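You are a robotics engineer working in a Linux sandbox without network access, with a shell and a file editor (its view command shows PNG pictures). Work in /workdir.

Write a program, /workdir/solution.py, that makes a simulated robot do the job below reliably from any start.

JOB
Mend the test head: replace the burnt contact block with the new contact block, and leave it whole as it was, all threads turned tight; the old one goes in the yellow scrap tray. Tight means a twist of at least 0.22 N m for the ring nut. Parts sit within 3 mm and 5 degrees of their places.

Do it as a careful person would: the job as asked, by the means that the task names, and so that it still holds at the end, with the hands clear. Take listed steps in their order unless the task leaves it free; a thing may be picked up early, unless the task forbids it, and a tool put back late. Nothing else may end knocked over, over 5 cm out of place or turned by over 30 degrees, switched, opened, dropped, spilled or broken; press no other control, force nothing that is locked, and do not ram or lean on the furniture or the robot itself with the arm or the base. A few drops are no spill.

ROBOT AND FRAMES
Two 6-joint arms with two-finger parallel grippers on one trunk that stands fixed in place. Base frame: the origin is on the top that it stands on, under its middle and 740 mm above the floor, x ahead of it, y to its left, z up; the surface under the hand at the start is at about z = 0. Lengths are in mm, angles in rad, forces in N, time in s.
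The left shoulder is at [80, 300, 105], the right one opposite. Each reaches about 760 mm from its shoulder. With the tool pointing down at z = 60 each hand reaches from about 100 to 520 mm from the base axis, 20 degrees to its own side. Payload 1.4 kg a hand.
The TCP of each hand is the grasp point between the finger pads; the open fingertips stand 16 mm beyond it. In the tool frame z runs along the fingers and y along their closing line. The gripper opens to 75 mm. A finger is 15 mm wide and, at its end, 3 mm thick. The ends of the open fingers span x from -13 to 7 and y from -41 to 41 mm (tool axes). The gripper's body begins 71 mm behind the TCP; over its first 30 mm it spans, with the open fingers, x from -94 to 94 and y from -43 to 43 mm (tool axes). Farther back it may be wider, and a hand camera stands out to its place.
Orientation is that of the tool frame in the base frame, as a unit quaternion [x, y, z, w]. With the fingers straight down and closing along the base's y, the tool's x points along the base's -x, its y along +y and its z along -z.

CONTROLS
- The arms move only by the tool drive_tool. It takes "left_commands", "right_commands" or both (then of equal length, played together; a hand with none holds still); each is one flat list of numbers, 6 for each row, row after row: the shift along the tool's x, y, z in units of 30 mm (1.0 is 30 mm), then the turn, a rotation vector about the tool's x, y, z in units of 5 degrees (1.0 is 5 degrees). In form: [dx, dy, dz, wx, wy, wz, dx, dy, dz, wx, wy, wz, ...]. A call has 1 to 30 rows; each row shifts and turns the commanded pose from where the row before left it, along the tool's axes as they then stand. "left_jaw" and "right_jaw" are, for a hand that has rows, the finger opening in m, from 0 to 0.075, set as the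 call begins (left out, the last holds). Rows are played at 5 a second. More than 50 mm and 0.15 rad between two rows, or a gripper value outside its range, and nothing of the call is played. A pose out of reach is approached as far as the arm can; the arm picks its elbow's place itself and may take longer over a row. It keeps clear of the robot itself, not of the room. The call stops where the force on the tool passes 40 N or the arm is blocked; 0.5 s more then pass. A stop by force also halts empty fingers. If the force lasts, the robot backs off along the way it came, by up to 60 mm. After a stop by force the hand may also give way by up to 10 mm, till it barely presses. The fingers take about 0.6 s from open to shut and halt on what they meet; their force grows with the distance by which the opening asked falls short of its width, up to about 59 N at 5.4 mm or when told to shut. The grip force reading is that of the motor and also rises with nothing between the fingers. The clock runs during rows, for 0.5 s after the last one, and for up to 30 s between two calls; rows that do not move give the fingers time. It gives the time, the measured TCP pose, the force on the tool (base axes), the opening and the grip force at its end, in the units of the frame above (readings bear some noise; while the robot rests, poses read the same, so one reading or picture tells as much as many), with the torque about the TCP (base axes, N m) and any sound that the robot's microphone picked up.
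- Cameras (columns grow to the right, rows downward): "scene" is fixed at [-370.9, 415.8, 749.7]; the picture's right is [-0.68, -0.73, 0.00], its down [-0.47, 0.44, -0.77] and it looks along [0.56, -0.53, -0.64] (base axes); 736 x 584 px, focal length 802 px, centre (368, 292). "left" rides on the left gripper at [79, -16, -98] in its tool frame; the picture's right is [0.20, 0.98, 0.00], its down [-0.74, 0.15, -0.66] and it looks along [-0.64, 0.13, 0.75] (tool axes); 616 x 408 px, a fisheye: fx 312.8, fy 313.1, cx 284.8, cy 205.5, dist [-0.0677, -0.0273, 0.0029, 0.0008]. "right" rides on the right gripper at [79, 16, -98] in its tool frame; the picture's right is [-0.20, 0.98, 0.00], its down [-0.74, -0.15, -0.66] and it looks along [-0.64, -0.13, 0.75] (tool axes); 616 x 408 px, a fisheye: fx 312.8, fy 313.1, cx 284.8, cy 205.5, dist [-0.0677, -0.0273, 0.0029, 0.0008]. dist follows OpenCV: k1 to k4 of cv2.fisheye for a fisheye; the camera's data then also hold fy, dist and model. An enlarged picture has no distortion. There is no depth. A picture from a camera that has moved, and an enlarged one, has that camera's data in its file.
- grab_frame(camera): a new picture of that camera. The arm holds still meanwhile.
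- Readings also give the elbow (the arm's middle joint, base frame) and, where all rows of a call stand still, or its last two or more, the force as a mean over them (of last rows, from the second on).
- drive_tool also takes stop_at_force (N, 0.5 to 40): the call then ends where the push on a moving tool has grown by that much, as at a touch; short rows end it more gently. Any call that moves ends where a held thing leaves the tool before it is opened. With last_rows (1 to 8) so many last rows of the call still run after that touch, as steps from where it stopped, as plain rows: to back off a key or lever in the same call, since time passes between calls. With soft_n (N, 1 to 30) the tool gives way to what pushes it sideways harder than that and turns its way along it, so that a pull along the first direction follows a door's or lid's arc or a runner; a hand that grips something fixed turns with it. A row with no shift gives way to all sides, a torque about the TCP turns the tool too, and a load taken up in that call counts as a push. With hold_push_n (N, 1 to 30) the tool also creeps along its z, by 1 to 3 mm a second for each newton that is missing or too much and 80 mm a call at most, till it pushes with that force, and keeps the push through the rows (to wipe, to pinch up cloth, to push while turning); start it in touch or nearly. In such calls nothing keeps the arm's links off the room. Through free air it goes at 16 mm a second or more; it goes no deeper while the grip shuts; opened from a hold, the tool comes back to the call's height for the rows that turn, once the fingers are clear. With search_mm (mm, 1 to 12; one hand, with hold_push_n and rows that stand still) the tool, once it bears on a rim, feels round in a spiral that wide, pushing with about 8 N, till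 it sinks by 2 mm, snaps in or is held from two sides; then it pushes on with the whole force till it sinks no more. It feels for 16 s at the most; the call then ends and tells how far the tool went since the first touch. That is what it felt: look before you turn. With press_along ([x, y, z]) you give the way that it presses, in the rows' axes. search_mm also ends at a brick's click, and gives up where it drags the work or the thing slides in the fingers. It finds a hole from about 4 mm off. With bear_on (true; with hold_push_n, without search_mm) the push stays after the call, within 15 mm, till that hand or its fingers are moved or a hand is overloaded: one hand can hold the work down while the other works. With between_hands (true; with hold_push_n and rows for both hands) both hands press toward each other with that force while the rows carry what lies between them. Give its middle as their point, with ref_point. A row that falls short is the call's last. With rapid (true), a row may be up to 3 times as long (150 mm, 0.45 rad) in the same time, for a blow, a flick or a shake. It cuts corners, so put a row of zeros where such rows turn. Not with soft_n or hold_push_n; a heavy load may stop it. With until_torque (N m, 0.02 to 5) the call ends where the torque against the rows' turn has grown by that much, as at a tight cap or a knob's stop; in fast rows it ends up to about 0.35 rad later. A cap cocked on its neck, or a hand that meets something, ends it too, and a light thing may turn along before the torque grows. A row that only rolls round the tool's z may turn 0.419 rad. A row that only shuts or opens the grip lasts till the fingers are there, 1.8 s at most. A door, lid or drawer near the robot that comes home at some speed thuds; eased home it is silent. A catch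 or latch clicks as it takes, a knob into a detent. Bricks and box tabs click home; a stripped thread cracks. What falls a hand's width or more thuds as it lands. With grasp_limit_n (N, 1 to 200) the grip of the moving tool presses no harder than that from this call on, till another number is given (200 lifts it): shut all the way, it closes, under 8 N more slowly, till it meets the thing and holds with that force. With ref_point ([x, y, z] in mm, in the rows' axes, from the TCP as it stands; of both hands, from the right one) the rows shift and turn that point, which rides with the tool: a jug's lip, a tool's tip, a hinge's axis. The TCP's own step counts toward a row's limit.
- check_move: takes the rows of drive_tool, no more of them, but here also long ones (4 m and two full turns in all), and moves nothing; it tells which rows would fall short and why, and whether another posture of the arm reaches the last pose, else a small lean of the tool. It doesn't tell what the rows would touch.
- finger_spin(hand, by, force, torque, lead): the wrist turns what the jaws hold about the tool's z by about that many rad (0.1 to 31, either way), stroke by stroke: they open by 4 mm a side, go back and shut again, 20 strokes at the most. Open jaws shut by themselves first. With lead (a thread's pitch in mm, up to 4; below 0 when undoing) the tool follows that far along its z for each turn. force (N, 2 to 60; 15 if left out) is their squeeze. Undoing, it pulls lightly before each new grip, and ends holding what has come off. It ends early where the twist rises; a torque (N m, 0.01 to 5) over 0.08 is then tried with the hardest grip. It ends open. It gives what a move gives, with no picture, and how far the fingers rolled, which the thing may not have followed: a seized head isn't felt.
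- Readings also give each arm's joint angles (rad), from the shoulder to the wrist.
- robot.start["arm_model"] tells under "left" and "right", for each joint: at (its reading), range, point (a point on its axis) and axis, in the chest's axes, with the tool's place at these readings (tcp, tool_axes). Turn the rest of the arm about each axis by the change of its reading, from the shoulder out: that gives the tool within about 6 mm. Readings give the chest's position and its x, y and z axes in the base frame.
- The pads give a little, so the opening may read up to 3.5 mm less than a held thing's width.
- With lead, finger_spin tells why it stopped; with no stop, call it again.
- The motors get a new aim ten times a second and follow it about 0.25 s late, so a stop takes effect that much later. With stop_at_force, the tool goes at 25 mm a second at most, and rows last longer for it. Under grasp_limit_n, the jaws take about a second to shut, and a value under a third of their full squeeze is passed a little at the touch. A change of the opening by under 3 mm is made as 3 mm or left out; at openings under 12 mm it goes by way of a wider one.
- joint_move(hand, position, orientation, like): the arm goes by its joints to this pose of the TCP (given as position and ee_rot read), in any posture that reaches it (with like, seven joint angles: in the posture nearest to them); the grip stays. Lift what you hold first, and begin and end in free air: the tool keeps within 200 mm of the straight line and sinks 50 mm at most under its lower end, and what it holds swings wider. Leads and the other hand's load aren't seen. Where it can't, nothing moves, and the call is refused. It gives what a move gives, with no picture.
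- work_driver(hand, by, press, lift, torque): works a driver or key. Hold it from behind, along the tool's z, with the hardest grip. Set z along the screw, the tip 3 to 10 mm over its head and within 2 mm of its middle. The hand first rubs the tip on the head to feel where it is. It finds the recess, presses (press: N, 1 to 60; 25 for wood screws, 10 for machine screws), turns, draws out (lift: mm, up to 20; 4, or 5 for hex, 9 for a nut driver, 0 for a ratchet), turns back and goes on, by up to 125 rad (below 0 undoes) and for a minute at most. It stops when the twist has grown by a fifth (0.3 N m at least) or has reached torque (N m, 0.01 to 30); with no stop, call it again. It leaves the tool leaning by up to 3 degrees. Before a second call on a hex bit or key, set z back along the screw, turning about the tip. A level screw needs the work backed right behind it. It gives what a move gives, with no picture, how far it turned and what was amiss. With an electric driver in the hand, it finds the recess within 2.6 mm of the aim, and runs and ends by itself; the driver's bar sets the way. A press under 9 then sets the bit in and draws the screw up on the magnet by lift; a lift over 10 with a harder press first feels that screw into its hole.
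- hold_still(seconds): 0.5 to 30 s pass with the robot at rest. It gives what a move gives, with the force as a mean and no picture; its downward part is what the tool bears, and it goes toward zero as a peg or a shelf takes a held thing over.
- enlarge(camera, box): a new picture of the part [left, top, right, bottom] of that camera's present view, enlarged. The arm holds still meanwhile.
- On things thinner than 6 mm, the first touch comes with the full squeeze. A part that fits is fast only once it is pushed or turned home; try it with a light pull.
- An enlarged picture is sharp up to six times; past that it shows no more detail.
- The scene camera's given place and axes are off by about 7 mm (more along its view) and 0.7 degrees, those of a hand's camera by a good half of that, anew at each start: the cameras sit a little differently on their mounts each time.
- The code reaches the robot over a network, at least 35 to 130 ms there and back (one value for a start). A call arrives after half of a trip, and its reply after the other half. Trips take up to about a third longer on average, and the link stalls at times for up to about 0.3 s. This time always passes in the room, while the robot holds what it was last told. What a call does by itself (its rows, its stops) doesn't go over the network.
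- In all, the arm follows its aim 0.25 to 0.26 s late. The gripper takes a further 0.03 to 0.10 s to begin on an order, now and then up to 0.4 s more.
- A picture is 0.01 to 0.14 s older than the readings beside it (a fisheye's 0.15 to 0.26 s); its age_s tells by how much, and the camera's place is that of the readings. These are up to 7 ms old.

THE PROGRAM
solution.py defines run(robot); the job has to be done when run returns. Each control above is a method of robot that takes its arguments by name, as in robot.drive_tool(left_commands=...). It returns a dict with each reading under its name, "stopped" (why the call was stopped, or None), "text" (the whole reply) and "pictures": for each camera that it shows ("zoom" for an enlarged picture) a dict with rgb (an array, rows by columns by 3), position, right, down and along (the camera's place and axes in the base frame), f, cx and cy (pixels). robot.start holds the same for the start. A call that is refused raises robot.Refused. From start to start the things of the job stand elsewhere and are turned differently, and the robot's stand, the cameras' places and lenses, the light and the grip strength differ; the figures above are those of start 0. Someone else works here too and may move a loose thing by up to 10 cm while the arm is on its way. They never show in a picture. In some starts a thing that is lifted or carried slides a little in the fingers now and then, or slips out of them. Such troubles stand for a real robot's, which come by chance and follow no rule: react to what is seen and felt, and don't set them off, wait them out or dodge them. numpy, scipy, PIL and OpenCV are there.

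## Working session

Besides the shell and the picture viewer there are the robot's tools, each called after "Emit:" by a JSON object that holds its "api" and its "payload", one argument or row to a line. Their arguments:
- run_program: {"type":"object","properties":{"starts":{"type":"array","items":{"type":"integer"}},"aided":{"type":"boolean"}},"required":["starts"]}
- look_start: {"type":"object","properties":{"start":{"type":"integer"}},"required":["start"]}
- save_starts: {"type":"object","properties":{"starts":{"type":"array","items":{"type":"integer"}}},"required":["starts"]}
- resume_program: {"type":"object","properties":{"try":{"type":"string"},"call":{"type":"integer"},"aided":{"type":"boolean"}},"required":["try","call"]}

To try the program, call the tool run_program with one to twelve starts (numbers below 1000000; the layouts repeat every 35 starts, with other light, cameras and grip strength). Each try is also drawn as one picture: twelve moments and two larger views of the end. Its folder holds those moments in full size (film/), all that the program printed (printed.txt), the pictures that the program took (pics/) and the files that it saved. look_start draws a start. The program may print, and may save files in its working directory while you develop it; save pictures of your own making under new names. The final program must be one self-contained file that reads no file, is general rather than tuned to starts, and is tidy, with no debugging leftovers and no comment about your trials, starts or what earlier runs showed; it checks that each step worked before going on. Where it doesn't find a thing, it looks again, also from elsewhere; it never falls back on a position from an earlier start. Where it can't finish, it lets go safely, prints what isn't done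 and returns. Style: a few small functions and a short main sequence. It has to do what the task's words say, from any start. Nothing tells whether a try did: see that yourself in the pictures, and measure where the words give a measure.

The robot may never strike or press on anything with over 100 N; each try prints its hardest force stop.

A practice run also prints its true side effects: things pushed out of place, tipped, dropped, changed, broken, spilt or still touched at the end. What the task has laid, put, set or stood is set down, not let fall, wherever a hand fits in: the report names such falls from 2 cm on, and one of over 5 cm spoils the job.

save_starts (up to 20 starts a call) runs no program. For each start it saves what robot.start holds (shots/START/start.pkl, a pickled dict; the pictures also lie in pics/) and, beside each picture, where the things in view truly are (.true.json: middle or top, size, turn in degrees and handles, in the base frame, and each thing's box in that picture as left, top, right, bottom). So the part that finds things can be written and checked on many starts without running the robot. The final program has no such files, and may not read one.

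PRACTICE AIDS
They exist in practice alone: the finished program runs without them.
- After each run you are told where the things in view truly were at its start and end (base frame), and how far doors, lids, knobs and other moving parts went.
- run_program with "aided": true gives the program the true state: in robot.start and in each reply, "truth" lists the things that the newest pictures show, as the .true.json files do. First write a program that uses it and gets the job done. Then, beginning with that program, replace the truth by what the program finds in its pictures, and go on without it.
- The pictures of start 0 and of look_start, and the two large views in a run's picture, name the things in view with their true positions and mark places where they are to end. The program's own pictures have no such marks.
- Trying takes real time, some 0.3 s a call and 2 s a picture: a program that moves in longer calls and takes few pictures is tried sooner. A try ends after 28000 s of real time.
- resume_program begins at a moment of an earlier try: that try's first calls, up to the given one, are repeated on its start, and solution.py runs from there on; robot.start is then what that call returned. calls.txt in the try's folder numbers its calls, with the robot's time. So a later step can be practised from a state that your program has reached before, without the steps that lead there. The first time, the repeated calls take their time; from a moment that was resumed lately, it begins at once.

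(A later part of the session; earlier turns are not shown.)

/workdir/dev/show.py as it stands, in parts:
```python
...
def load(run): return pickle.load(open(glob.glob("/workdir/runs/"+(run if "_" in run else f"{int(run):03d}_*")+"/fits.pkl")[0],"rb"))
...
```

```bash
cd /workdir/dev; cat src/e_find.py src/f_steps.py
```

```text
# ---------------------------------------------------------------- finding things

def sightings(cell, view, thing, table=0.0):
    """Rough places of the thing by its colour, the nearest to where it was last first."""
    places = []
    for pixel in blobs(view, thing):
        if not is_printed(view, pixel, cell.leaflet):
            for foot in (table + thing.seat * (thing in cell.stack), table + cell.head.height):
                place = view.point_at(pixel, foot + .35 * thing.height) - (0, 0, .35 * thing.height)
                on_head = cell.head.pose is not None and norm(place[:2] - cell.head.pose[:2, 3]) < 75
                within_reach = min(norm(place - arm.base) for arm in cell.arms) < 520 and place[0] > -80
                if within_reach and (on_head or foot == table or thing in cell.stack):
                    places.append(place)
    last = (200, 0, 0) if thing.pose is None else thing.pose[:3, 3]
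    return sorted(places, key=lambda place: norm(place - last))


def spot(cell, arm, thing):
    """Look for a loose thing with the hand's camera and note its pose; tell whether it was seen."""
    view = arm.look()
    cell.note_table(view)
    view.screens += [apply(other.pose, other.body) for other in (cell.hood, cell.nut)
                     if other is not thing and other.pose is not None and other is not arm.held
                     and norm(other.pose[:2, 3] - view.eye[:2]) < norm(thing.pose[:2, 3] - view.eye[:2])]
    if arm.held:
        arm.find_grip(view)
    spread = (15, 15, 10, .12, .12, .3 if thing.yaws > 1 else 1e-4)
    for place in sightings(cell, view, thing, arm.table)[:3]:
        starts = shift(*place) @ turn(z=yaw_of(thing.pose) + circle(thing.yaws))
        tries = [fit(view, start, thing.edges, np.multiply(spread, (1, 1, .5, .2, .2, 1)), (20, 10, 6, 4))
                 for start in starts]
        best = sorted(tries, key=lambda result: -result[1])[:3]
        pose, match = max((fit(view, start, thing.edges, spread, (8, 6, 4, 3, 3)) for start, _ in best),
                          key=lambda result: result[1])
        if match > .5:
            thing.pose = pose
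            return True
    return False


def look_at(cell, arm, place, height=95):
    """Take the hand to where its camera has a good view of that place."""
    yaw, back, up = (values.ravel() for values in np.meshgrid(circle(18), (0, 35, 70), (0, -25, 25)))
    azimuth = arm.azimuth(shift(*place))
    goals = shift(*place[:2], arm.table + height + up) @ turn(z=azimuth + yaw) @ DOWN @ shift(back)
    effort = abs(wrap(yaw)) + back / 25 + abs(up) / 15
    cell.travel(arm, goals, cell.costs(arm, goals, OPEN) + effort)


def search_places(cell, thing):
    """Where to look for a thing: where it was, where the scene camera sees its colour, then all over the table."""
    if thing.pose is not None:
        yield thing.pose[:3, 3].copy()
    for arm in cell.arms:
        if not arm.held:
            cell.rest(arm)
    yield from sightings(cell, cell.scene_view(), thing)[:3]
    last = next((known.pose[:3, 3].copy() for known in (thing, cell.head) if known.pose is not None), np.zeros(3))
    sweep = [arm.at(azimuth * arm.outward, radius, 0)[:3, 3] for arm in cell.arms
             for azimuth, radius in ((-1.6, 230), (-1, 330), (-.7, 200), (-.2, 280), (.5, 230), (1.2, 200), (1.8, 200))]
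    yield from sorted(sweep, key=lambda place: norm(place - last))


def seek(cell, thing, glance=spot, height=95):
    """Find the thing with the camera of the nearer hand, and return that arm."""
    for place in search_places(cell, thing):
        thing.pose = shift(*place) @ turn(z=0 if thing.pose is None else yaw_of(thing.pose))
        arm = cell.nearest_arm(thing)
        try:
            look_at(cell, arm, place, height)
        except Trouble:
            continue
        if glance(cell, arm, thing):
            return arm
    raise Unfinished(f'the {thing.name} was not found')


def measure_head(cell, arm, view, rough):
    """Fit the head in the picture and note its pose; tell whether it matched."""
    covers = [part.body * (1.1, 1.1, 1) + (0, 0, part.seat) for part in cell.on_head]
    screens, pose = view.screens, cell.head.pose
    spread = (20, 20, 15, .08, .08, .08) if rough else (4, 4, 4, .02, .02, .03)
    for reaches in ((45, 35, 25), (20, 12, 6, 4, 3)) if rough else ((20, 12, 6, 4, 3),):
        view.screens = screens + [apply(pose, cover) for cover in covers]
        pose, match = fit(view, pose, cell.head.edges, spread, reaches)
    view.screens = screens
    if match > .65:
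        cell.put_head(arm.level_on(pose))
        arm.table = cell.head.pose[2, 3]
    return match > .65


def see_head(cell, arm, rough=False):
    """Measure the head and what the hand holds: finely in an enlarged picture, roughly in a whole one."""
    for whole in (rough, True):
        view = arm.look(None if whole else WORK_BOX)
        if arm.held and not arm.find_grip(view):
            raise Trouble(f'the {arm.held.name} is not where it should be in the hand')
        if measure_head(cell, arm, view, whole):
            return view
    raise Trouble('the head was not recognised')


def spot_hood_on_head(cell, arm, hood):
    view = arm.look()
    cell.note_table(view)
    for place in sightings(cell, view, hood, arm.table)[:3]:
        cell.put_head(shift(*place) @ shift(z=-hood.seat))
        if measure_head(cell, arm, view, rough=True):
            return True
    return False


def back_away(cell, arm):
    """Get a hand clear of the leaflet, beside which or before which it may stand."""
    depth, across = (inv(cell.leaflet) @ arm.pose)[:2, 3]
    beside = depth > LEAFLET_FOOT + 20 and abs(across) < LEAFLET_HALF_WIDTH + 140
    aside, back = np.sign(across) * 80 * beside * cell.leaflet[:3, 1], -70 * cell.leaflet[:3, 0]
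    arm.follow([shift(*aside) @ arm.pose, shift(*aside + back) @ arm.pose], **{arm.side + '_jaw': OPEN / 1000})


def survey(cell):
    """Get the hands away from the leaflet, set up their cameras, and find the things of the job."""
    pictures = cell.robot.start['pictures']
    views = [View(pictures['scene'], cell.scene_gains)] + [arm.view_of(pictures[arm.side]) for arm in cell.arms]
    cell.leaflet = find_leaflet(views)
    for place in sightings(cell, views[0], cell.hood)[:1]:
        cell.put_head(shift(*place) @ shift(z=-cell.hood.seat))
    for arm in cell.arms:
        back_away(cell, arm)
    for arm in cell.arms:
        cell.rest(arm)
        if not arm.calibrate():
            raise Unfinished(f'the {arm.side} camera does not show the fingers')
        views.append(arm.look())
    views.append(cell.scene_view())
    cell.leaflet = find_leaflet(views)
    for view in views:
        cell.note_table(view)
        for thing in (cell.tray, cell.new_block):
            for place in sightings(cell, view, thing)[:thing.pose is None]:
                thing.pose = shift(*place)
    seek(cell, cell.hood, spot_hood_on_head, height=140)


# ---------------------------------------------------------------- taking and setting down

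GRIP_FORCE = 40
DETOUR = 25                     # what it costs to set a part down and take it anew


def grasps(part):
    """Hand poses in the part's frame, the width gripped in each, and an extra cost for those that are slanted."""
    yaw, pitch = (values.ravel() for values in np.meshgrid(circle(24 if part.width else 4), (0, -.25, .25, -.5, .5)))
    poses = shift(z=part.grip + 2 * abs(pitch)) @ turn(z=yaw) @ DOWN @ turn(y=pitch)
    widths = np.full(len(yaw), part.width) if part.width else np.where(abs(np.sin(yaw)) > .5, 24, 34)
    return poses, widths, 12 * abs(pitch)


def rise_from(cell, pose):
    """How far a part has to rise from this pose before it can travel."""
    at_head = norm(pose[..., :2, 3] - cell.head.pose[:2, 3], axis=-1) < 20
    return np.where(at_head, HEAD_CLEAR + cell.head.pose[2, 3] - pose[..., 2, 3], LOWEST_TRAVEL)


def hand_costs(cell, arm, part, poses, hands):
    """The costs of the hand poses (in the part's frame) for the part at these poses."""
    around = [thing for thing in (*cell.on_head, cell.tray)
              if thing.pose is not None and norm(poses[..., :2, 3] - thing.pose[:2, 3], axis=-1).max() < 20]
    return cell.costs(arm, poses @ hands, part.opening, rise_from(cell, poses), [part, *around])


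def choose_grasp(cell, part, goals):
    """The arm and the grasp that best get the part to one of the goals or, failing that, off its place."""
    hands, widths, slants = grasps(part)
    options = []
    for arm in cell.arms:
        taking = hand_costs(cell, arm, part, part.pose, hands) + slants + 1.5 * arm.resting
        if part in cell.stack:
            taking[slants > 0] = np.inf
        for number in cheapest(taking, 30):
            options.append((taking[number] + DETOUR, arm, number, None))
            if goals is not None and not slants[number]:
                putting = hand_costs(cell, arm, part, goals, hands[number])
                options += [(taking[number] + putting[n], arm, number, goals[n]) for n in cheapest(putting, 2)]
    options.sort(key=lambda option: option[0])
    for _, arm, number, goal in [o for o in options if o[3] is not None][:20] + [o for o in options if o[3] is None]:
        cell.make_room_for(arm)
        legs = [(part.pose @ hands[number], None, None)]
        if goal is not None:
            legs.append((goal @ hands[number], part, inv(hands[number])))
        if cell.find_route(arm, *legs):
            return arm, hands[number], widths[number]
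    raise Trouble(f'no hand can take the {part.name}')


def close_on(arm, part, width):
    arm.jaws(0, grasp_limit_n=GRIP_FORCE)
    if not -4 < arm.width - width < 2.5:
        arm.jaws(part.opening)
        raise Trouble(f'the fingers did not close on the {part.name}')


def take(cell, part, goals):
    """Get the part into the hand that can best bring it to one of the goals, and return that arm."""
    on_head = part in cell.stack
    if not on_head:
        seek(cell, part)
    arm, hand, width = choose_grasp(cell, part, goals)
    expected = part.pose
    arm.jaws(OPEN)
    cell.travel(arm, shift(z=[35, 28]) @ expected @ hand, np.zeros(2))
    if on_head:
        see_head(cell, arm, rough=True)
    elif not spot(cell, arm, part):
        raise Trouble(f'the {part.name} is no longer there')
    change = step_between(expected, part.pose)
    if norm(change[:3]) > 30 or norm(change[3:]) > .3:
        raise Trouble(f'the {part.name} lies otherwise than it seemed')
    arm.jaws(min(width + 20, OPEN))
    arm.settle(shift(z=22) @ part.pose @ hand, within=1.5, tries=2)
    if arm.follow([part.pose @ hand], stop_at_force=8) and step_between(arm.pose, part.pose @ hand)[2] > 4:
        raise Trouble(f'the fingers met something beside the {part.name}')
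    arm.settle(part.pose @ hand, within=1, tries=2)
    close_on(arm, part, width)
    grip = inv(arm.pose) @ part.pose
    if on_head:
        if part is cell.nut:
            unscrew(cell, arm)
        cell.stack.remove(part)
    arm.held, arm.held_width, arm.grip = part, arm.width, grip
    arm.lift(rise_from(cell, arm.pose @ arm.grip) if on_head else 30)
    return arm


def parking_places(cell, arm, part):
    """Poses on bare table for the part, away from everything else, and a cost for each."""
    radius = max(part.footprint) + 22
    kernel = cv2.getStructuringElement(cv2.MORPH_ELLIPSE, (int(radius / 5) | 1,) * 2).astype(np.float32)
    doubt = 1 - cv2.filter2D(cell.bare, -1, kernel / kernel.sum(), borderType=cv2.BORDER_CONSTANT)
    places, doubt = cell.cells[::2, ::2].reshape(-1, 3), doubt[::2, ::2].ravel()
    to_base = norm(places - arm.base, axis=1)
    costs = 60 * doubt + norm(places - cell.head.pose[:3, 3], axis=1) / 120 + abs(to_base - 270) / 80
    costs += np.maximum(200 - norm(places, axis=1), 0) / 20 + np.where((to_base < 170) | (to_base > 420), np.inf, 0)
    for room, cost in ((radius + 8, np.inf), (radius + 28, 1.5), (radius + 45, .7)):
        costs[np.isfinite(cell.ground(places, room, without=[part]))] += cost
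    best = cheapest(costs, 30)
    poses = shift(*places[best, :2].T[..., None], arm.table) @ turn(z=circle(12))
    return poses.reshape(-1, 4, 4), np.repeat(costs[best], 12)


def set_down(cell, arm, poses, costs):
    """Carry the held part to the cheapest of the poses and let go of it once it stands."""
    part, hand = arm.held, inv(arm.grip)
    number = cell.travel(arm, shift(z=LOWEST_TRAVEL) @ poses @ hand, costs + hand_costs(cell, arm, part, poses, hand))
    arm.find_grip(arm.look())
    goal = poses[number] @ inv(arm.grip)
    arm.settle(shift(z=25) @ goal, within=3, tries=2)
    if not arm.lower(50, force=5):
        raise Trouble(f'nothing was felt under the {part.name}')
    if arm.pose[2, 3] - goal[2, 3] > 12:
        cell.bare[norm(cell.cells - poses[number][:3, 3], axis=-1) < 50] = 0
        raise Trouble(f'something is in the way of the {part.name}')
    arm.release()
    arm.lift(25)


def park(cell, arm, goals=None):
    """Set the held part down on the table, so that it can be brought to one of the goals from there."""
    part = arm.held
    poses, costs = parking_places(cell, arm, part)
    if goals is not None and not part.width:
        hands = grasps(part)[0][:4]
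        onward = [hand_costs(cell, other, part, poses[:, None], hands)
                  + hand_costs(cell, other, part, goals[:, None], hands).min(0) for other in cell.arms]
        costs = costs + np.minimum(np.min(onward, (0, 2)), DETOUR)
    set_down(cell, arm, poses, costs)


def in_tray(cell):
    if cell.tray.pose is None:
        seek(cell, cell.tray)
    return cell.tray.pose @ shift(z=4) @ turn(z=circle(12))


def scrap(cell, arm):
    """Lay the held block in the middle of the tray and see that it lies there."""
    block = arm.held
    for _ in range(3):
        expected, hand = cell.tray.pose, inv(arm.grip)
        costs = hand_costs(cell, arm, block, in_tray(cell), hand)
        cell.travel(arm, shift(z=LOWEST_TRAVEL + 15) @ in_tray(cell) @ hand, costs)
        if not spot(cell, arm, cell.tray):
            seek(cell, cell.tray)
        elif norm(cell.tray.pose[:2, 3] - expected[:2, 3]) < 25:
            break
    else:
        raise Trouble('the tray was not reached')
    set_down(cell, arm, in_tray(cell), np.zeros(12))
    arm.lift(20)
    if not spot(cell, arm, block) or (abs(step_between(cell.tray.pose, block.pose)[:3]) > (48, 36, 14)).any():
        raise Trouble(f'the {block.name} is not seen in the tray')


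# ---------------------------------------------------------------- the ring nut

RUN_DOWN_TORQUE, TIGHT_TORQUE = .15, .37
MOST_TURNS = 8 * 2 * np.pi


def wrench_pose(cell, yaw):
    return cell.head.pose @ shift(z=cell.nut.seat + cell.nut.grip + 2) @ turn(z=yaw) @ DOWN


def yaw_on_head(cell, arm, near):
    return near + wrap(yaw_of(inv(cell.head.pose) @ arm.pose @ DOWN) - near)


def stroke_range(cell, arm):
    """The least and the greatest yaw to which the hand can turn round the nut."""
    now = yaw_on_head(cell, arm, 0)
    limits = []
    for way in (-1, 1):
        yaws = now + way * np.arange(0, 4, .15)
        costs = cell.costs(arm, wrench_pose(cell, yaws), OPEN, HEAD_CLEAR - cell.nut.seat, cell.on_head)
        count = max(np.argmin(np.r_[np.isfinite(costs), False]), 1)
        while count > 1 and not arm.can_follow(wrench_pose(cell, yaws[:count] + way * .1)):
            count -= 1
        limits.append(yaws[count - 1])
    if limits[1] - limits[0] < .6:
        raise Trouble('the hand has no room to turn the nut')
    return limits


def roll(arm, angle, pace=.3, **options):
    """Turn the nut, counterclockwise from above if the angle is positive, and go along with its thread."""
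    count = int(abs(angle) / pace) + 1
    row = np.array([0, 0, -angle / (2 * np.pi) * THREAD_PITCH, 0, 0, -angle]) / count / ROW_UNITS
    return arm.drive(np.tile(row, (count, 1)), **options)


def take_nut_anew(cell, arm, yaw, middle):
    """Let go of the nut and take it at that yaw, or nearer the middle one if need be; return the yaw."""
    arm.jaws(OPEN)
    for yaw in np.linspace(yaw, middle, 5)[:3]:
        roll(arm, yaw - yaw_on_head(cell, arm, middle), pace=.4)
        if arm.settle(wrench_pose(cell, yaw), within=1.5, tries=3) < 4.5:
            break
    close_on(arm, cell.nut, cell.nut.width)
    return yaw


def unscrew(cell, arm):
    """Turn the nut back stroke by stroke until a light pull lifts it."""
    first, last = stroke_range(cell, arm)
    middle, turned = (first + last) / 2, 0
    while turned < MOST_TURNS:
        angle = last - yaw_on_head(cell, arm, middle)
        roll(arm, angle)
        turned += angle
        height = arm.pose[2, 3]
        arm.lift(12)
        if arm.pose[2, 3] - height > 4 and abs(arm.width - cell.nut.width) < 4:
            return
        first = take_nut_anew(cell, arm, first, middle)
    raise Trouble('the ring nut does not come off')


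def tighten(arm, idle):
    """Turn on in small steps until the twist is well above the idle one; tell whether it got there."""
    for _ in range(18):
        arm.drive(np.r_[[(0, 0, 0, 0, 0, .04)], np.zeros((2, 6))] / ROW_UNITS)
        if arm.moment[2] - idle > TIGHT_TORQUE:
            return True
    return False


def screw_on(cell, arm):
    """Run the nut down its thread stroke by stroke, then turn it tight."""
    last, first = stroke_range(cell, arm)
    middle, turned, idle = (first + last) / 2, 0, [0.0]
    while turned < MOST_TURNS:
        angle = last - yaw_on_head(cell, arm, middle)
        if roll(arm, angle, pace=.2, hold_push_n=4, until_torque=RUN_DOWN_TORQUE):
            take_nut_anew(cell, arm, min(middle + .4, first), middle)
            if tighten(arm, np.median(idle)):
                return
        else:
            idle.append(arm.moment[2])
        turned += max(-angle, 1)
        first = take_nut_anew(cell, arm, first, middle)
    raise Trouble('the ring nut does not get tight')


# ---------------------------------------------------------------- putting parts on the head

def on_seat(cell, part):
    return cell.head.pose @ shift(z=part.seat) @ turn(z=circle(24 if part is cell.nut else 1))


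def foot_height(cell, arm):
    return (inv(cell.head.pose) @ arm.pose @ arm.grip)[2, 3]


def come_down(arm, start, aim, depth):
    """Go up from start and in one even move down to that depth below the aim.

    The way is always the same, so that the soft joints lag alike each time and the lag drops out.
    """
    place = arm.coordinates(aim)
    for run_up in (22, 17, 12):
        aside = arm.at(*place + (-6 / place[1], -4, run_up, .04, .02, 0))
        if arm.slack(aside) > .01:
            break
    clear = shift(z=max(aim[2, 3] + 7 - start[2, 3], 0)) @ start
    descent = subdivided(shift(z=[.64 * run_up, -depth]) @ aim, 4, .14)
    arm.drive(arm.rows([*subdivided([start, clear, aside], 35, .14), aside, *descent]))


def thread_on(cell, arm, yaw):
    """Get the held part past the top of what stands on the head, correcting the aim after each touch."""
    rim, pressed = max(other.seat + other.height for other in cell.on_head), 0
    see_head(cell, arm, rough=True)
    for depth in [-5] + [6.5] * 12:
        aim = cell.head.pose @ shift(z=rim) @ turn(z=yaw) @ inv(arm.grip)
        come_down(arm, shift(z=-pressed) @ arm.pose, aim, depth)
        see_head(cell, arm)
        if foot_height(cell, arm) < rim - 3.5:
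            return
        pressed = (foot_height(cell, arm) - rim + depth) * (depth > 0)
    arm.lift(15)
    raise Trouble(f'the {arm.held.name} does not go on')


def fit_on(cell, arm):
    """Bring the held part down onto its seat, and see that it sits."""
    part, hand = arm.held, inv(arm.grip)
    seats = on_seat(cell, part)
    costs = hand_costs(cell, arm, part, seats, hand)
    above = shift(z=HEAD_CLEAR - part.seat + np.array([[8], [0]])) @ seats @ hand
    number = cell.travel(arm, above.reshape(-1, 4, 4), np.r_[costs, costs + 1]) % len(seats)
    thread_on(cell, arm, circle(len(seats))[number])
    seated = part.seat + (8 if part is cell.nut else 3)
    for force in (6, 10, 15):
        if foot_height(cell, arm) > seated:
            arm.lower(foot_height(cell, arm) - part.seat + 12, force)
    if foot_height(cell, arm) > seated:
        arm.lift(rise_from(cell, arm.pose @ arm.grip))
        raise Trouble(f'the {part.name} sticks on its way down')
    cell.stack.append(part)
    arm.held = None
    if part is cell.nut:
        screw_on(cell, arm)
    arm.jaws(arm.width + 16)
    arm.lift(35)
    check_seat(cell, arm, part)


def check_seat(cell, arm, part):
    view = see_head(cell, arm)
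    edges = [edge for edge in part.edges if edge[1] != 'hole']
    seen, match = fit(view, part.pose, edges, (3, 3, 6, .05, .05, 1e-4 if part.width else .05))
    error = step_between(part.pose, seen)
    if match < .5 or norm(error[:2]) > 3 or abs(error[2]) > 2 or norm(error[3:]) > .06:
        raise Trouble(f'the {part.name} does not sit as it should')


# ---------------------------------------------------------------- the job

def let_go(cell, goals=None):
    """Leave whatever the hands hold in a safe place."""
    for arm in cell.arms:
        if arm.held:
            park(cell, arm, goals)
        elif not arm.resting:
            arm.jaws(arm.width + 16)


def bring(cell, part, deliver, goals=lambda: None):
    """Take the part and deliver it; after any trouble, set it down, look for it and begin again."""
    for attempt in range(8):
        try:
            if attempt:
                let_go(cell, goals())
            deliver(cell, take(cell, part, goals()))
            return
        except Trouble as trouble:
            print(f'Trying again: {trouble}.')
    raise Unfinished(f'the {part.name} could not be brought to its place')


def steps(cell):
    def set_aside(part):
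        return f'take off the {part.name}', lambda: bring(cell, part, park)

    def put_on(part):
        return f'put on the {part.name}', lambda: bring(cell, part, fit_on, lambda: on_seat(cell, part))

    return [('find the parts', lambda: survey(cell)),
            set_aside(cell.hood), set_aside(cell.nut), set_aside(cell.plate),
            ('scrap the burnt block', lambda: bring(cell, cell.old_block, scrap, lambda: in_tray(cell))),
            put_on(cell.new_block), put_on(cell.plate), put_on(cell.nut), put_on(cell.hood)]


def run(robot):
    cell = Cell(robot)
    to_do = steps(cell)
    try:
        while to_do:
            to_do[0][1]()
            to_do.pop(0)
        print('The test head is mended.')
    except (Trouble, Unfinished, robot.Refused) as reason:
        print(f'Stopped: {reason}. Not done: {", ".join(name for name, _ in to_do)}.')
    for _ in range(3):
        try:
            let_go(cell)
            for arm in cell.arms:
                cell.rest(arm)
            return
        except (Trouble, robot.Refused) as reason:
            print(f'The hands are not clear yet: {reason}.')
```

```bash
cd /workdir/dev; cat mk.sh build.sh sum.sh ed.py; ls; ls ../runs | tail -30; cat t7.py; nproc
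```

```text
#!/bin/bash
# mk.sh "args for wrap.main"
/workdir/dev/build.sh
cat > /workdir/solution.py <<F
import sys; sys.path.insert(0,'/workdir/dev')
import wrap
def run(robot): wrap.main(robot,$1)
F
#!/bin/bash
cat /workdir/dev/src/[a-z]_*.py > /workdir/dev/sol.py
#!/bin/bash
# sum.sh RUN : troubles and oddities of each start
for d in /workdir/runs/$1_start*; do echo "--- $(basename $d) $(grep -c 'held' $d/log.txt) looks; $(tail -1 $d/log.txt)"; grep -E "TROUBLE|Stopped|Error|odd|stop:|tighten|not clear" $d/log.txt | grep -v "torque grew" | sed 's/   odd drive_tool//; s/approached as far as the arm can//' | cut -c1-${3:-140} | head -${2:-12}; done
def sub(p,*pairs):
    p='/workdir/dev/src/'+p+'.py';s=open(p).read()
    for a,b in pairs:
        assert s.count(a)==1,(p,a,s.count(a))
        s=s.replace(a,b)
    open(p,'w').write(s)
__pycache__
base.py
build.sh
c1.py
c2.py
c3.py
c4.py
c5.py
c6.py
ed.py
hand.py
kin.py
lv.py
m.png
mk.sh
mont.py
sheet0.png
sheet1.png
sheet2.png
sheet3.png
show.py
sol.py
src
src_v1
sum.sh
t1.py
t2.py
t3.py
t4.py
t5.py
t6.py
t7.py
t8.py
tab.py
v2.py
vis.py
wrap.py
x1.py
010_start3
011_start3
012_start3
013_start1
014_start1
015_start3
016_start3
017_start3
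018_start3
019_start3
020_start3
021_start3
022_start0
022_start1
022_start12
022_start2
023_start0
023_start13
023_start16
023_start21
023_start24
023_start25
023_start27
023_start30
023_start33
023_start34
023_start4
023_start8
024_start4
025_start4
"""offline planning test with true poses"""
from sol import *
import pickle,json,sys
np.set_printoptions(precision=0,suppress=True,linewidth=170)
class R: pass
Arm.can_follow=lambda s,p:True
def drive(s,rows,**k):
    for r in rows: s.reading=stepped(s.reading,r*ROW_UNITS)
    s.resting=False
Arm.drive=drive
for s in range(35):
    r=R();r.start=d=pickle.load(open(f'../shots/{s}/start.pkl','rb'));th={}
    for c in ['scene','left','right']:
        for t in json.load(open(f'../shots/{s}/pics/000_{c}.true.json'))['things']:
            if 'centre' in t: th.setdefault(t['name'].split()[0],t)
    cell=Cell(r);V=[View(d['pictures']['scene'],cell.scene_gains)]+[a.view_of(d['pictures'][a.side]) for a in cell.arms]
    P=lambda n,z=0:shift(*th[n]['centre'][:2],z)@turn(z=np.radians(th[n]['yaw']+90))
    cell.leaflet=find_leaflet(V);cell.put_head(P('dust'));o=f'{s} head {cell.head.pose[:2,3]}'
    try:
        for a in cell.arms: back_away(cell,a)
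        for a in cell.arms: cell.rest(a)
        cell.leaflet=P('leaflet')
        if 'yellow' in th: cell.tray.pose=P('yellow')@turn(z=np.pi/2)
        if 'new' in th: cell.new_block.pose=P('new',th['new']['centre'][2]-10)
        for part in (cell.hood,cell.nut,cell.plate,cell.old_block,cell.new_block):
            goals=None
            if part is cell.old_block and cell.tray.pose is not None: goals=in_tray(cell)
            if part is cell.new_block: goals=on_seat(cell,part);o+=f' @{part.pose[:3,3]}' if part.pose is not None else ''
            if part.pose is None: continue
            a,h,w=choose_grasp(cell,part,goals)
            c=hand_costs(cell,a,part,part.pose,h[None])[0]
            o+=f' | {part.name[:4]} {a.side[0]} {np.degrees(yaw_of(h@DOWN)):.0f} t{np.degrees(tilt_of(h@DOWN)):.0f} c{c:.1f}'
            if goals is not None: o+=f'>{hand_costs(cell,a,part,goals,h).min():.1f}'
            if part is cell.nut: a.reading=part.pose@h;o+=f' {np.diff(np.degrees(stroke_range(cell,a)))}';a.reading=shift(z=45)@a.reading;a.resting=False
            if part in cell.stack: cell.stack.remove(part);part.pose=None
    except Trouble as t: o+=f' TROUBLE {t}'
    print(o)
2
```

View /workdir/start0/pics/000_scene.png

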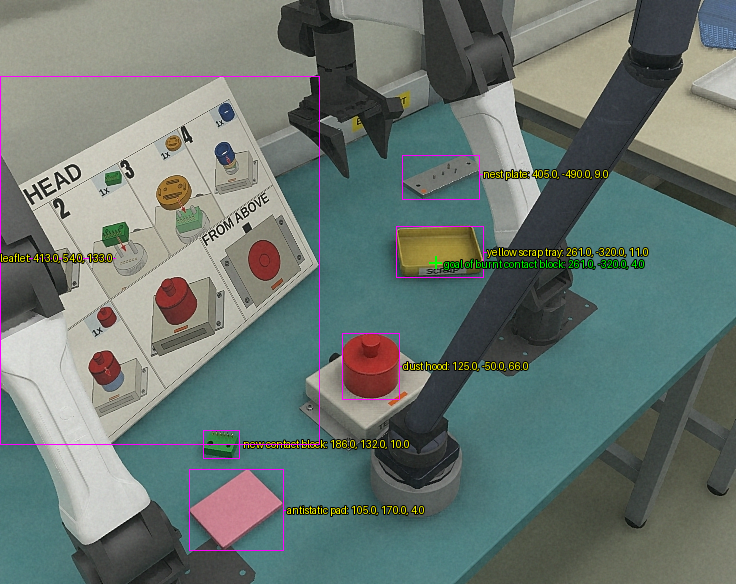

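```bash
cd /workdir/dev; cat wrap.py; cat show.py; python3 - <<'E'
import json
for s in range(35):
    th={}
    for c in ['scene','left','right']:
        for t in json.load(open(f'../shots/{s}/pics/000_{c}.true.json'))['things']:
            if 'centre' in t: th.setdefault(t['name'].split()[0],t)
    o=f'{s:2d}'
    for n in ['dust','new','yellow','antistatic','nest','leaflet']:
        if n in th: t=th[n];o+=f" | {n[:4]} {t['centre'][0]:4.0f} {t['centre'][1]:4.0f} {t['centre'][2]:3.0f} y{t['yaw']:4.0f}"
        else: o+=f' | {n[:4]} '+'-'*19
    print(o,[k for k in th if k not in ['dust','new','yellow','antistatic','nest','leaflet']])
E
```

```text
"""Development wrapper: logging, checkpoints, resume."""
import sys,pickle,time,traceback,functools
import numpy as np
import sol
np.set_printoptions(precision=1,suppress=True,linewidth=200)
class Proxy:
    def __init__(s,robot,n=0): s.r=robot;s.n=n;s.start=robot.start;s.Refused=robot.Refused;s.t=0;s.last={};s.checks=0
    def __getattr__(s,k):
        f=getattr(s.r,k)
        def call(**kw):
            s.n+=1;r=f(**kw)
            if k=='check_move':
                s.checks+=1
                if 'fall short' in r['text'] and VERB>1: log('   check:',r['text'][:150])
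                return r
            s.t=r.get('time_s',s.t);s.last.update(r)
            odd={a:b for a,b in r.items() if not a.startswith(('left_','right_','chest','time_s','text','stopped','truth','pictures','arm_model','taken')) and 'joints allow' not in a and 'times; it has' not in a}
            if odd: log('   odd',k,str(odd)[:200])
            if r.get('stopped') and (VERB>1 or 'as much as was asked' not in r['stopped']): log('   stop:',r['stopped'][:140])
            return r
        return call
P=None;VERB=1;FITS=[];PICS=[]
def log(*a): print(f'[{P.n} {P.t:.0f}]',*a,flush=True,file=open('log.txt','a'))
def fmt(T): return f'{T[:3,3]} y{np.degrees(sol.yaw_of(T)):.1f} t{np.degrees(sol.tilt_of(T)):.1f}'
def patch(o,name,after):
    f=getattr(o,name)
    @functools.wraps(f)
    def g(*a,**k):
        r=f(*a,**k);after(r,*a,**k);return r
    setattr(o,name,g)
LAST={};CELL=[]
def install():
    def vi(r,v,pic,gains,*a): v.id=len(PICS);PICS.append(dict(pic={k:x for k,x in pic.items() if k!='rgb'},png=sol.cv2.imencode('.png',pic['rgb'])[1],gains=gains,pose=v.pose,call=P.n))
    patch(sol.View,'__init__',vi)
    def fi(r,v,start,edges,spread,reaches=None):
        LAST['m']=r[1];LAST['id']=v.id
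        if reaches is None or reaches[-1]==3: FITS.append(dict(id=v.id,start=start,pose=r[0],match=r[1],edges=edges,screens=list(v.screens),spread=spread))
    patch(sol,'fit',fi)
    m=lambda:f"m{LAST.get('m',0):.2f} #{LAST.get('id')}"
    patch(sol.Arm,'calibrate',lambda r,a:log(a.side,'mount',a.mount[:3,3],m()))
    patch(sol.Arm,'find_grip',lambda r,a,v:log('  grip',fmt(sol.inv(a.grip)@sol.DOWN),m()))
    patch(sol,'measure_head',lambda r,c,a,v,rough=False:log('  head',fmt(c.head.pose),m(),'lean',np.degrees(a.lean),('held '+fmt(sol.inv(c.head.pose)@a.pose@a.grip)) if a.held else ''))
    patch(sol,'spot',lambda r,c,a,t:log('  spot',t.name,r,fmt(t.pose),f"m{max([f['match'] for f in FITS[-3:] if f['id']==len(PICS)-1]+[0]):.2f} #{len(PICS)-1}"))
    patch(sol,'find_leaflet',lambda r,v:log('leaflet',fmt(r)))
    patch(sol,'choose_grasp',lambda r,c,p,g:log(' grasp',p.name,r[0].side,fmt(r[1]@sol.DOWN),r[2]))
    patch(sol.Cell,'travel',lambda r,c,a,g,k:log('  travel',a.side,fmt(a.pose@sol.DOWN),'miss',sol.step_between(a.pose,g[r])[:3],f'cost {k[r]:.1f} rank {(k<k[r]).sum()}'))
    patch(sol,'close_on',lambda r,a,p,w:log('  closed',a.width,fmt(sol.inv(CELL[0].head.pose if p.name=='ring nut' and p in CELL[0].stack else p.pose)@a.pose@sol.DOWN)))
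    patch(sol.Arm,'lower',lambda r,a,*x,**k:log('  lower',r,fmt(a.pose@a.grip) if a.held else '',P.last[a.side+'_ft_force']))
    patch(sol,'stroke_range',lambda r,c,a:log('  strokes',np.degrees(r)))
    patch(sol,'roll',lambda r,a,x,*y,**k:k.get('pace')!=.4 and log(f'  roll {np.degrees(x):.0f}',r,fmt(a.pose@sol.DOWN),P.last[a.side+'_ft_force'],a.moment.tolist()))
    patch(sol,'check_seat',lambda r,c,a,p:log(' seat ok',p.name,fmt(sol.inv(p.pose)@FITS[-1]['pose']),m()))
    patch(sol,'tighten',lambda r,a,i:log(f'  tighten {r} idle {i:.2f}',fmt(a.pose@sol.DOWN),a.moment.tolist()))
    ti=sol.Trouble.__init__
    sol.Trouble.__init__=lambda s,*a:(log('TROUBLE',*a),Exception.__init__(s,*a))[1]
def dump(cell,name):
    for o in (cell,*cell.arms): o.robot=None
    pickle.dump((cell,P.n),open(name,'wb'))
    for o in (cell,*cell.arms): o.robot=P
def main(robot,resume=None,stop=99,verb=1,extra=None):
    global P,VERB
    VERB=verb;P=Proxy(robot);install();first=0;t0=time.time()
    if resume:
        import glob
        cell,P.n=pickle.load(open(f'/workdir/runs/{resume[0]}/cp{resume[1]}.pkl','rb'));first=resume[1]
        for o in (cell,*cell.arms): o.robot=P
        fresh=[sol.test_head(),sol.dowels(),sol.scrap_tray(),sol.dust_hood(),sol.ring_nut(),sol.guide_plate(),sol.contact_block('burnt contact block','brown'),sol.contact_block('new contact block','green')]
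        for t in cell.things:
            for f in fresh:
                if f.name==t.name: t.__dict__.update({k:v for k,v in f.__dict__.items() if k!='pose'})
        sol.Cell=type('C',(),{'__new__':lambda *a:cell}) if False else sol.Cell
    real=sol.steps;Cell=sol.Cell
    def steps(c):
        out=[];CELL.append(c)
        for i,(name,f) in enumerate(real(c)):
            if first<=i<stop:
                def g(i=i,name=name,f=f):
                    sol.Cell=Cell;dump(c,f'cp{i}.pkl');log(f'== {i} {name} (real {time.time()-t0:.0f}s, checks {P.checks})');f();dump(c,f'cp{i+1}.pkl')
                out.append((name,g))
        if extra: out.append(('extra',lambda:extra(c)))
        return out
    sol.steps=steps
    if resume: sol.Cell=lambda r:cell
    sol.print=lambda *a:(log(*a),a[0].startswith('Trying') or print(a[0][:100]))
    try: sol.run(P)
    except Exception: traceback.print_exc(file=sys.stdout)
    log(f'end real {time.time()-t0:.0f}s cpu {time.process_time():.0f}s')
    pickle.dump((PICS,FITS),open('fits.pkl','wb'))
"""show.py RUN cols width id...   draws the fits on the pictures"""
import sys,glob,pickle
from sol import *
def load(run): return pickle.load(open(glob.glob("/workdir/runs/"+(run if "_" in run else f"{int(run):03d}_*")+"/fits.pkl")[0],"rb"))
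def view(p):
    v=View(dict(p['pic'],rgb=cv2.imdecode(p['png'],1)),p['gains']);v.pose=p['pose'];v.eye=v.pose[:3,3];return v
def draw(v,pose,edges,im,col=(255,255,0),sc=1):
    for p in v.pixels(apply(pose,outline(v,pose,edges)[0])): cv2.circle(im,tuple(np.round(((p+.5)*sc-.5)*16).astype(int).tolist()),14,col,-1,cv2.LINE_AA,4)
def sheet(ims,cols,w,out='/workdir/dev/m.png'):
    ims=[cv2.resize(i,(w,int(i.shape[0]*w/i.shape[1])),interpolation=cv2.INTER_AREA) for i in ims]
    H=max(i.shape[0] for i in ims);M=np.zeros((H*((len(ims)+cols-1)//cols),w*cols,3),np.uint8)
    for k,i in enumerate(ims): M[k//cols*H:k//cols*H+i.shape[0],k%cols*w:k%cols*w+w]=i
    cv2.imwrite(out,M[...,::-1])
if __name__=='__main__':
    PICS,FITS=load(sys.argv[1]);ims=[]
    for i in map(int,sys.argv[4:]):
        v=view(PICS[i]);im=np.clip(v.image*1.15,0,255).astype(np.uint8);best={}
        for f in FITS:
            k=f['edges'][0][1:]+(len(f['edges']),)
            if f['id']==i and f['match']>=best.get(k,{'match':-1})['match']: best[k]=f
        for f in best.values(): v.screens=f['screens'];draw(v,f['pose'],f['edges'],im,(255,255,0) if f['match']>.45 else (255,0,255))
        cv2.putText(im,f"#{i} "+' '.join(f"{f['match']:.2f}" for f in best.values()),(5,25),0,.8,(255,255,255),2);ims.append(im)
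    sheet(ims,int(sys.argv[2]),int(sys.argv[3]))
 0 | dust  125  -50  66 y -90 | new  186  132  10 y  36 | yell  261 -320  11 y-129 | anti  105  170   4 y -90 | nest  405 -490   9 y -96 | leaf  413   54 133 y -78 []
 1 | dust  175   50  66 y -90 | new   22  117  10 y -91 | yell  106 -156  11 y-104 | anti  155  270   4 y -90 | nest  455 -390   9 y -95 | leaf  471  -22 133 y -79 []
 2 | dust  175    0  66 y -90 | new  255  145  18 y -82 | yell  206 -208  11 y -64 | anti  240  176   4 y-116 | nest  455 -440   9 y -95 | leaf  495   28 133 y -77 []
 3 | dust  175  100  66 y -90 | new  186  -59  10 y  54 | yell  225 -195  11 y -68 | anti  155  320   4 y -90 | nest  455 -340   9 y -95 | leaf  415   82 133 y -93 []
 4 | dust  175  200  66 y -90 | new   58  115  10 y -30 | yell  218  -66  11 y -69 | anti  155  420   4 y -90 | nest  455 -240   9 y -95 | leaf  430  196 133 y -87 []
 5 | dust  175  100  66 y -90 | new  263  201  10 y -27 | yell  195 -159  11 y -52 | anti  155  320   4 y -90 | nest  455 -340   9 y -95 | leaf  472   56 133 y-105 []
 6 | dust  175  -50  66 y -90 | new  229   99  10 y  91 | yell  341 -276  11 y -87 | anti  155  170   4 y -90 | nest  455 -490   9 y -95 | leaf  411   48 133 y-105 []
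 7 | dust  175  100  66 y -90 | new  333  256  10 y 166 | yell  181 -167  11 y-107 | anti  155  320   4 y -90 | nest  455 -340   9 y -95 | leaf  499   51 133 y -98 []
 8 | dust  175 -200  66 y -90 | new  179  -82  10 y -50 | yell  141 -484  11 y-122 | anti  155   20   4 y -90 | nest  455 -640   9 y -95 | leaf  487 -282 133 y -98 []
 9 | dust  175  100  66 y -90 | new  239  312  10 y-120 | yell  151  -96  11 y -92 | anti  155  320   4 y -90 | nest  455 -340   9 y -95 | leaf  440   98 133 y -94 []
10 | dust  175  100  66 y -90 | new  310  104  10 y 108 | yell  157  -92  11 y-104 | anti  155  320   4 y -90 | nest  455 -340   9 y -95 | leaf  500   23 133 y-105 []
11 | dust  175    0  66 y -90 | new   69  151  10 y  71 | yell  237 -270  11 y -69 | anti ------------------- | nest  455 -440   9 y -95 | leaf  471  -20 133 y-105 []
12 | dust  175  200  66 y -90 | new  103  509  10 y-152 | yell  254  -67  11 y-108 | anti  155  420   4 y -90 | nest  455 -240   9 y -95 | leaf  449  292 133 y -74 []
13 | dust  175    0  66 y -90 | new  292    0  10 y  90 | yell  253 -268  11 y -90 | anti  155  220   4 y -90 | nest  455 -440   9 y -95 | leaf  460   -2 133 y -87 []
14 | dust  175  100  66 y -90 | new  228  354  10 y 156 | yell  218 -176  11 y -81 | anti  155  320   4 y -90 | nest  455 -340   9 y -95 | leaf  467  108 133 y -72 []
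15 | dust  175  100  66 y -90 | new  187  228  10 y  65 | yell  147 -113  11 y -72 | anti  155  320   4 y -90 | nest  455 -340   9 y -95 | leaf  485   97 133 y-106 []
16 | dust  175 -100  66 y -90 | new   12  100  10 y  53 | yell  256 -282  11 y-128 | anti  155  120   4 y -90 | nest  455 -540   9 y -95 | leaf  455 -138 133 y -93 []
17 | dust  175    0  66 y -90 | new   94  123  10 y 101 | yell  260 -294  11 y-126 | anti  155  220   4 y -90 | nest  455 -440   9 y -95 | leaf  418   76 133 y-102 []
18 | dust  175  100  66 y -90 | new  293  277  10 y  -3 | yell  142 -119  11 y -93 | anti  155  320   4 y -90 | nest  455 -340   9 y -95 | leaf  490   -5 133 y -78 []
19 | dust  175  100  66 y -90 | new  273  301  10 y 125 | yell  221 -163  11 y -69 | anti  155  320   4 y -90 | nest  455 -340   9 y -95 | leaf  462  171 133 y -92 []
20 | dust  175  100  66 y -90 | new  310   76  10 y   0 | yell  154 -175  11 y -76 | anti  155  320   4 y -90 | nest  455 -340   9 y -95 | leaf  484  128 133 y -86 []
21 | dust  175 -200  66 y -90 | new   98  -59  10 y 179 | yell  147 -487  11 y -78 | anti  155   20   4 y -90 | nest  455 -640   9 y -95 | leaf  466 -146 133 y -85 []
22 | dust  175 -100  66 y -90 | new  233  141  10 y -15 | yell  238 -269  11 y -84 | anti  155  120   4 y -90 | nest  455 -540   9 y -95 | leaf  444 -151 133 y -89 []
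23 | dust  175  200  66 y -90 | new  195  350  10 y  39 | yell  159   11  11 y -62 | anti  155  420   4 y -90 | nest  455 -240   9 y -95 | leaf  403  300 133 y -76 []
24 | dust  175 -200  66 y -90 | new   34  -78  10 y-150 | yell  189 -502  11 y -71 | anti  155   20   4 y -90 | nest  455 -640   9 y -95 | leaf  470 -276 133 y -72 []
25 | dust  175  100  66 y -90 | new  333   67  10 y  63 | yell  161 -155  11 y -69 | anti  155  320   4 y -90 | nest  455 -340   9 y -95 | leaf  511   55 133 y -83 []
26 | dust  175   50  66 y -90 | new  280   70  10 y-150 | yell  171 -193  11 y-100 | anti ------------------- | nest  455 -390   9 y -95 | leaf  481  -25 133 y -84 []
27 | dust  175    0  66 y -90 | new   97  133  10 y 121 | yell  177 -191  11 y -75 | anti  155  220   4 y -90 | nest  455 -440   9 y -95 | leaf  482 -117 133 y-103 []
28 | dust  175    0  66 y -90 | new  278  185  10 y  92 | yell  191 -249  11 y-105 | anti  155  220   4 y -90 | nest  455 -440   9 y -95 | leaf  482  -82 133 y -83 []
29 | dust  175 -200  66 y -90 | new   62 -111  10 y -54 | yell  127 -419  11 y -88 | anti  155   20   4 y -90 | nest  455 -640   9 y -95 | leaf  502 -242 133 y-101 []
30 | dust  175  -50  66 y -90 | new   51  135  10 y-173 | yell  286 -248  11 y -54 | anti  155  170   4 y -90 | nest  455 -490   9 y -95 | leaf  377   78 133 y-100 []
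31 | dust  175  100  66 y -90 | new  287  139  10 y -26 | yell  204 -176  11 y-119 | anti  155  320   4 y -90 | nest  455 -340   9 y -95 | leaf  489   55 133 y -77 []
32 | dust  175  100  66 y -90 | new  264  234  10 y -95 | yell  168 -193  11 y -77 | anti  155  320   4 y -90 | nest  455 -340   9 y -95 | leaf  495   81 133 y -81 []
33 | dust  125   50  66 y -90 | new    9  174  18 y   6 | yell  133 -136  11 y -90 | anti ------------------- | nest  405 -390   9 y -95 | leaf  441   39 133 y -72 []
34 | dust  175  200  66 y -90 | new   49  487  14 y 112 | yell  206  -29  11 y-110 | anti   67  432   4 y -60 | nest  455 -240   9 y -95 | leaf  444  265 133 y -91 []
```

```bash
cd /workdir/dev; ./sum.sh 023 8 170; ls ../runs/023_start16
```

```text
--- 023_start0 12 looks; [372 484] end real 790s cpu 11s
[331 435]   tighten True idle 0.07 [111.1 -30.   75.1] y36.7 t0.7 [-0.19, -0.17, 0.47]
--- 023_start13 12 looks; [338 454] end real 711s cpu 11s
[226 295] TROUBLE the ring nut lies otherwise than it seemed
[298 405]   tighten True idle 0.04 [168.8  -6.8  72.6] y-52.0 t0.1 [-0.1, 0.14, 0.44]
--- 023_start16 0 looks; [218 263] end real 397s cpu 9s
[158 219] TROUBLE no hand can take the new contact block
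[166 227] TROUBLE no hand can take the new contact block
[174 231] TROUBLE no hand can take the new contact block
[182 236] TROUBLE no hand can take the new contact block
[190 240] TROUBLE no hand can take the new contact block
[198 245] TROUBLE no hand can take the new contact block
[206 249] TROUBLE no hand can take the new contact block
[214 254] TROUBLE no hand can take the new contact block
--- 023_start21 15 looks; [384 500] end real 811s cpu 13s
[61 70]  {'right hand out of reach, ': "row 1 (row 1: the arm would meet the robot's body; short by 8.0 mm and 0.0 rad)"}
[62 71]  {'right hand out of reach, ': "row 1 (row 1: the arm would meet the robot's body; short by 8.0 mm and 0.0 rad)"}
[63 72]  {'right hand out of reach, ': "row 1 (row 1: the arm would meet the robot's body; short by 8.0 mm and 0.0 rad)"}
[179 230] TROUBLE the new contact block lies otherwise than it seemed
[214 277] TROUBLE the new contact block does not sit as it should
[307 387]  {'right hand out of reach, ': "row 1 (row 1: the arm would meet the robot's body; short by 3.0 mm and 0.035 rad)"}
[314 402]  {'right hand out of reach, ': "row 1 (row 1: the arm would meet the robot's body; short by 9.0 mm and 0.052 rad)"}
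[315 402]  {'right hand out of reach, ': "row 1 (row 1: the arm would meet the robot's body; short by 9.0 mm and 0.052 rad)"}
--- 023_start24 14 looks; [587 391] end real 713s cpu 12s
[159 219] TROUBLE no hand can take the new contact block
[164 223] TROUBLE no hand can take the new contact block
[183 243] TROUBLE no way was found
[185 246]    stop: stopped in row 9 (right hand): the held thing left the tool; the commanded pose is now the measured one
[185 246] TROUBLE the new contact block has left the fingers
[242 318]    stop: stopped in row 6 (right hand): the held thing left the tool; the commanded pose is now the measured one
[242 318] TROUBLE the new contact block has left the fingers
[247 325] TROUBLE no hand can take the new contact block
--- 023_start25 13 looks; [339 477] end real 720s cpu 10s
[297 423]   tighten True idle 0.05 [173.   95.2  69. ] y-43.1 t0.1 [0.13, 0.04, 0.46]
--- 023_start27 28 looks; [402 530] end real 850s cpu 14s
[212 277] TROUBLE the new contact block does not go on
[362 479]   tighten True idle 0.03 [170.4  -3.   72.6] y85.6 t0.4 [0.01, 0.05, 0.46]
--- 023_start30 12 looks; [376 516] end real 775s cpu 12s
[185 243] TROUBLE no way was found
[335 460]   tighten True idle 0.02 [181.7 -54.6  70.4] y87.6 t0.5 [-0.02, 0.0, 0.45]
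--- 023_start33 0 looks; [966 444] end real 949s cpu 15s
[158 220] TROUBLE no way was found
[270 272]  {'left hand out of reach, ': "row 1 (row 1: the arm would meet the robot's body; short by 3.0 mm and 0.017 rad)"}
[271 273]  {'left hand out of reach, ': "row 1 (row 1: the arm would meet the robot's body; short by 10.0 mm and 0.087 rad)"}
[272 274]  {'left hand out of reach, ': "row 1 (row 1: the arm would meet the robot's body; short by 27.0 mm and 0.087 rad)"}
[273 275]  {'left hand out of reach, ': "row 1 (row 1: the arm would meet the robot's body; short by 9.0 mm and 0.035 rad)"}
[274 276]  {'left hand out of reach, ': "row 1 (row 1: the arm would meet the robot's body; short by 9.0 mm and 0.035 rad)"}
[276 279] TROUBLE the fingers did not close on the new contact block
[316 287]  {'left hand out of reach, ': "row 1 (row 1: the arm would meet the robot's body; short by 3.0 mm and 0.0 rad)"}
--- 023_start34 14 looks; [351 510] end real 795s cpu 11s
[63 86]  {'left hand out of reach, ': "row 1 (row 1: the arm would meet the robot's body; short by 9.0 mm and 0.0 rad)"}
[64 87]  {'left hand out of reach, ': "row 1 (row 1: the arm would meet the robot's body; short by 8.0 mm and 0.0 rad)"}
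[65 88]  {'left hand out of reach, ': "row 1 (row 1: the arm would meet the robot's body; short by 7.0 mm and 0.0 rad)"}
[310 459]   tighten True idle 0.04 [177.5 204.8  68.7] y-19.7 t1.1 [-0.13, 0.1, 0.43]
--- 023_start4 26 looks; [508 675] end real 1095s cpu 15s
[60 79]  {'left hand out of reach, ': "row 1 (row 1: the arm would meet the robot's body; short by 4.0 mm and 0.0 rad)"}
[68 92]  {'left hand out of reach, ': "row 2 (row 2: the arm would meet the robot's body; short by 4.0 mm and 0.0 rad)"}
[70 94]  {'left hand out of reach, ': "row 1 (row 1: the arm would meet the robot's body; short by 4.0 mm and 0.017 rad)"}
[77 107]  {'left hand out of reach, ': "row 1 (row 1: the arm would meet the robot's body; short by 4.0 mm and 0.017 rad)"}
[78 108]  {'left hand out of reach, ': "row 1 (row 1: the arm would meet the robot's body; short by 4.0 mm and 0.017 rad)"}
[92 134]    stop: stopped in row 19 (left hand): the held thing left the tool; the commanded pose is now the measured one
[92 134] TROUBLE the ring nut has left the fingers
[256 343]    stop: stopped in row 10 (left hand): the held thing left the tool; the commanded pose is now the measured one
--- 023_start8 12 looks; [344 462] end real 736s cpu 11s
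[260 345]  {'right hand out of reach, ': "row 1 (row 1: the arm would meet the robot's body; short by 5.0 mm and 0.017 rad)"}
[261 346]  {'right hand out of reach, ': "row 1 (row 1: the arm would meet the robot's body; short by 4.0 mm and 0.017 rad)"}
[262 347]  {'right hand out of reach, ': "row 1 (row 1: the arm would meet the robot's body; short by 4.0 mm and 0.017 rad)"}
[264 351]  {'right hand out of reach, ': "row 10 (row 10: the arm would meet the robot's body; short by 0.0 mm and 0.087 rad)"}
[267 355]  {'right hand out of reach, ': "row 1 (row 1: the arm would meet the robot's body; short by 5.0 mm and 0.017 rad)"}
[277 376]  {'right hand out of reach, ': "row 10 (row 10: the arm would meet the robot's body; short by 0.0 mm and 0.087 rad)"}
[280 380]  {'right hand out of reach, ': "row 1 (row 1: the arm would meet the robot's body; short by 6.0 mm and 0.035 rad)"}
[281 380]  {'right hand out of reach, ': "row 1 (row 1: the arm would meet the robot's body; short by 7.0 mm and 0.035 rad)"}
calls.txt
cp0.pkl
cp1.pkl
cp2.pkl
cp3.pkl
cp4.pkl
cp5.pkl
film
film.png
fits.pkl
log.txt
pics
printed.txt
solution.py
```

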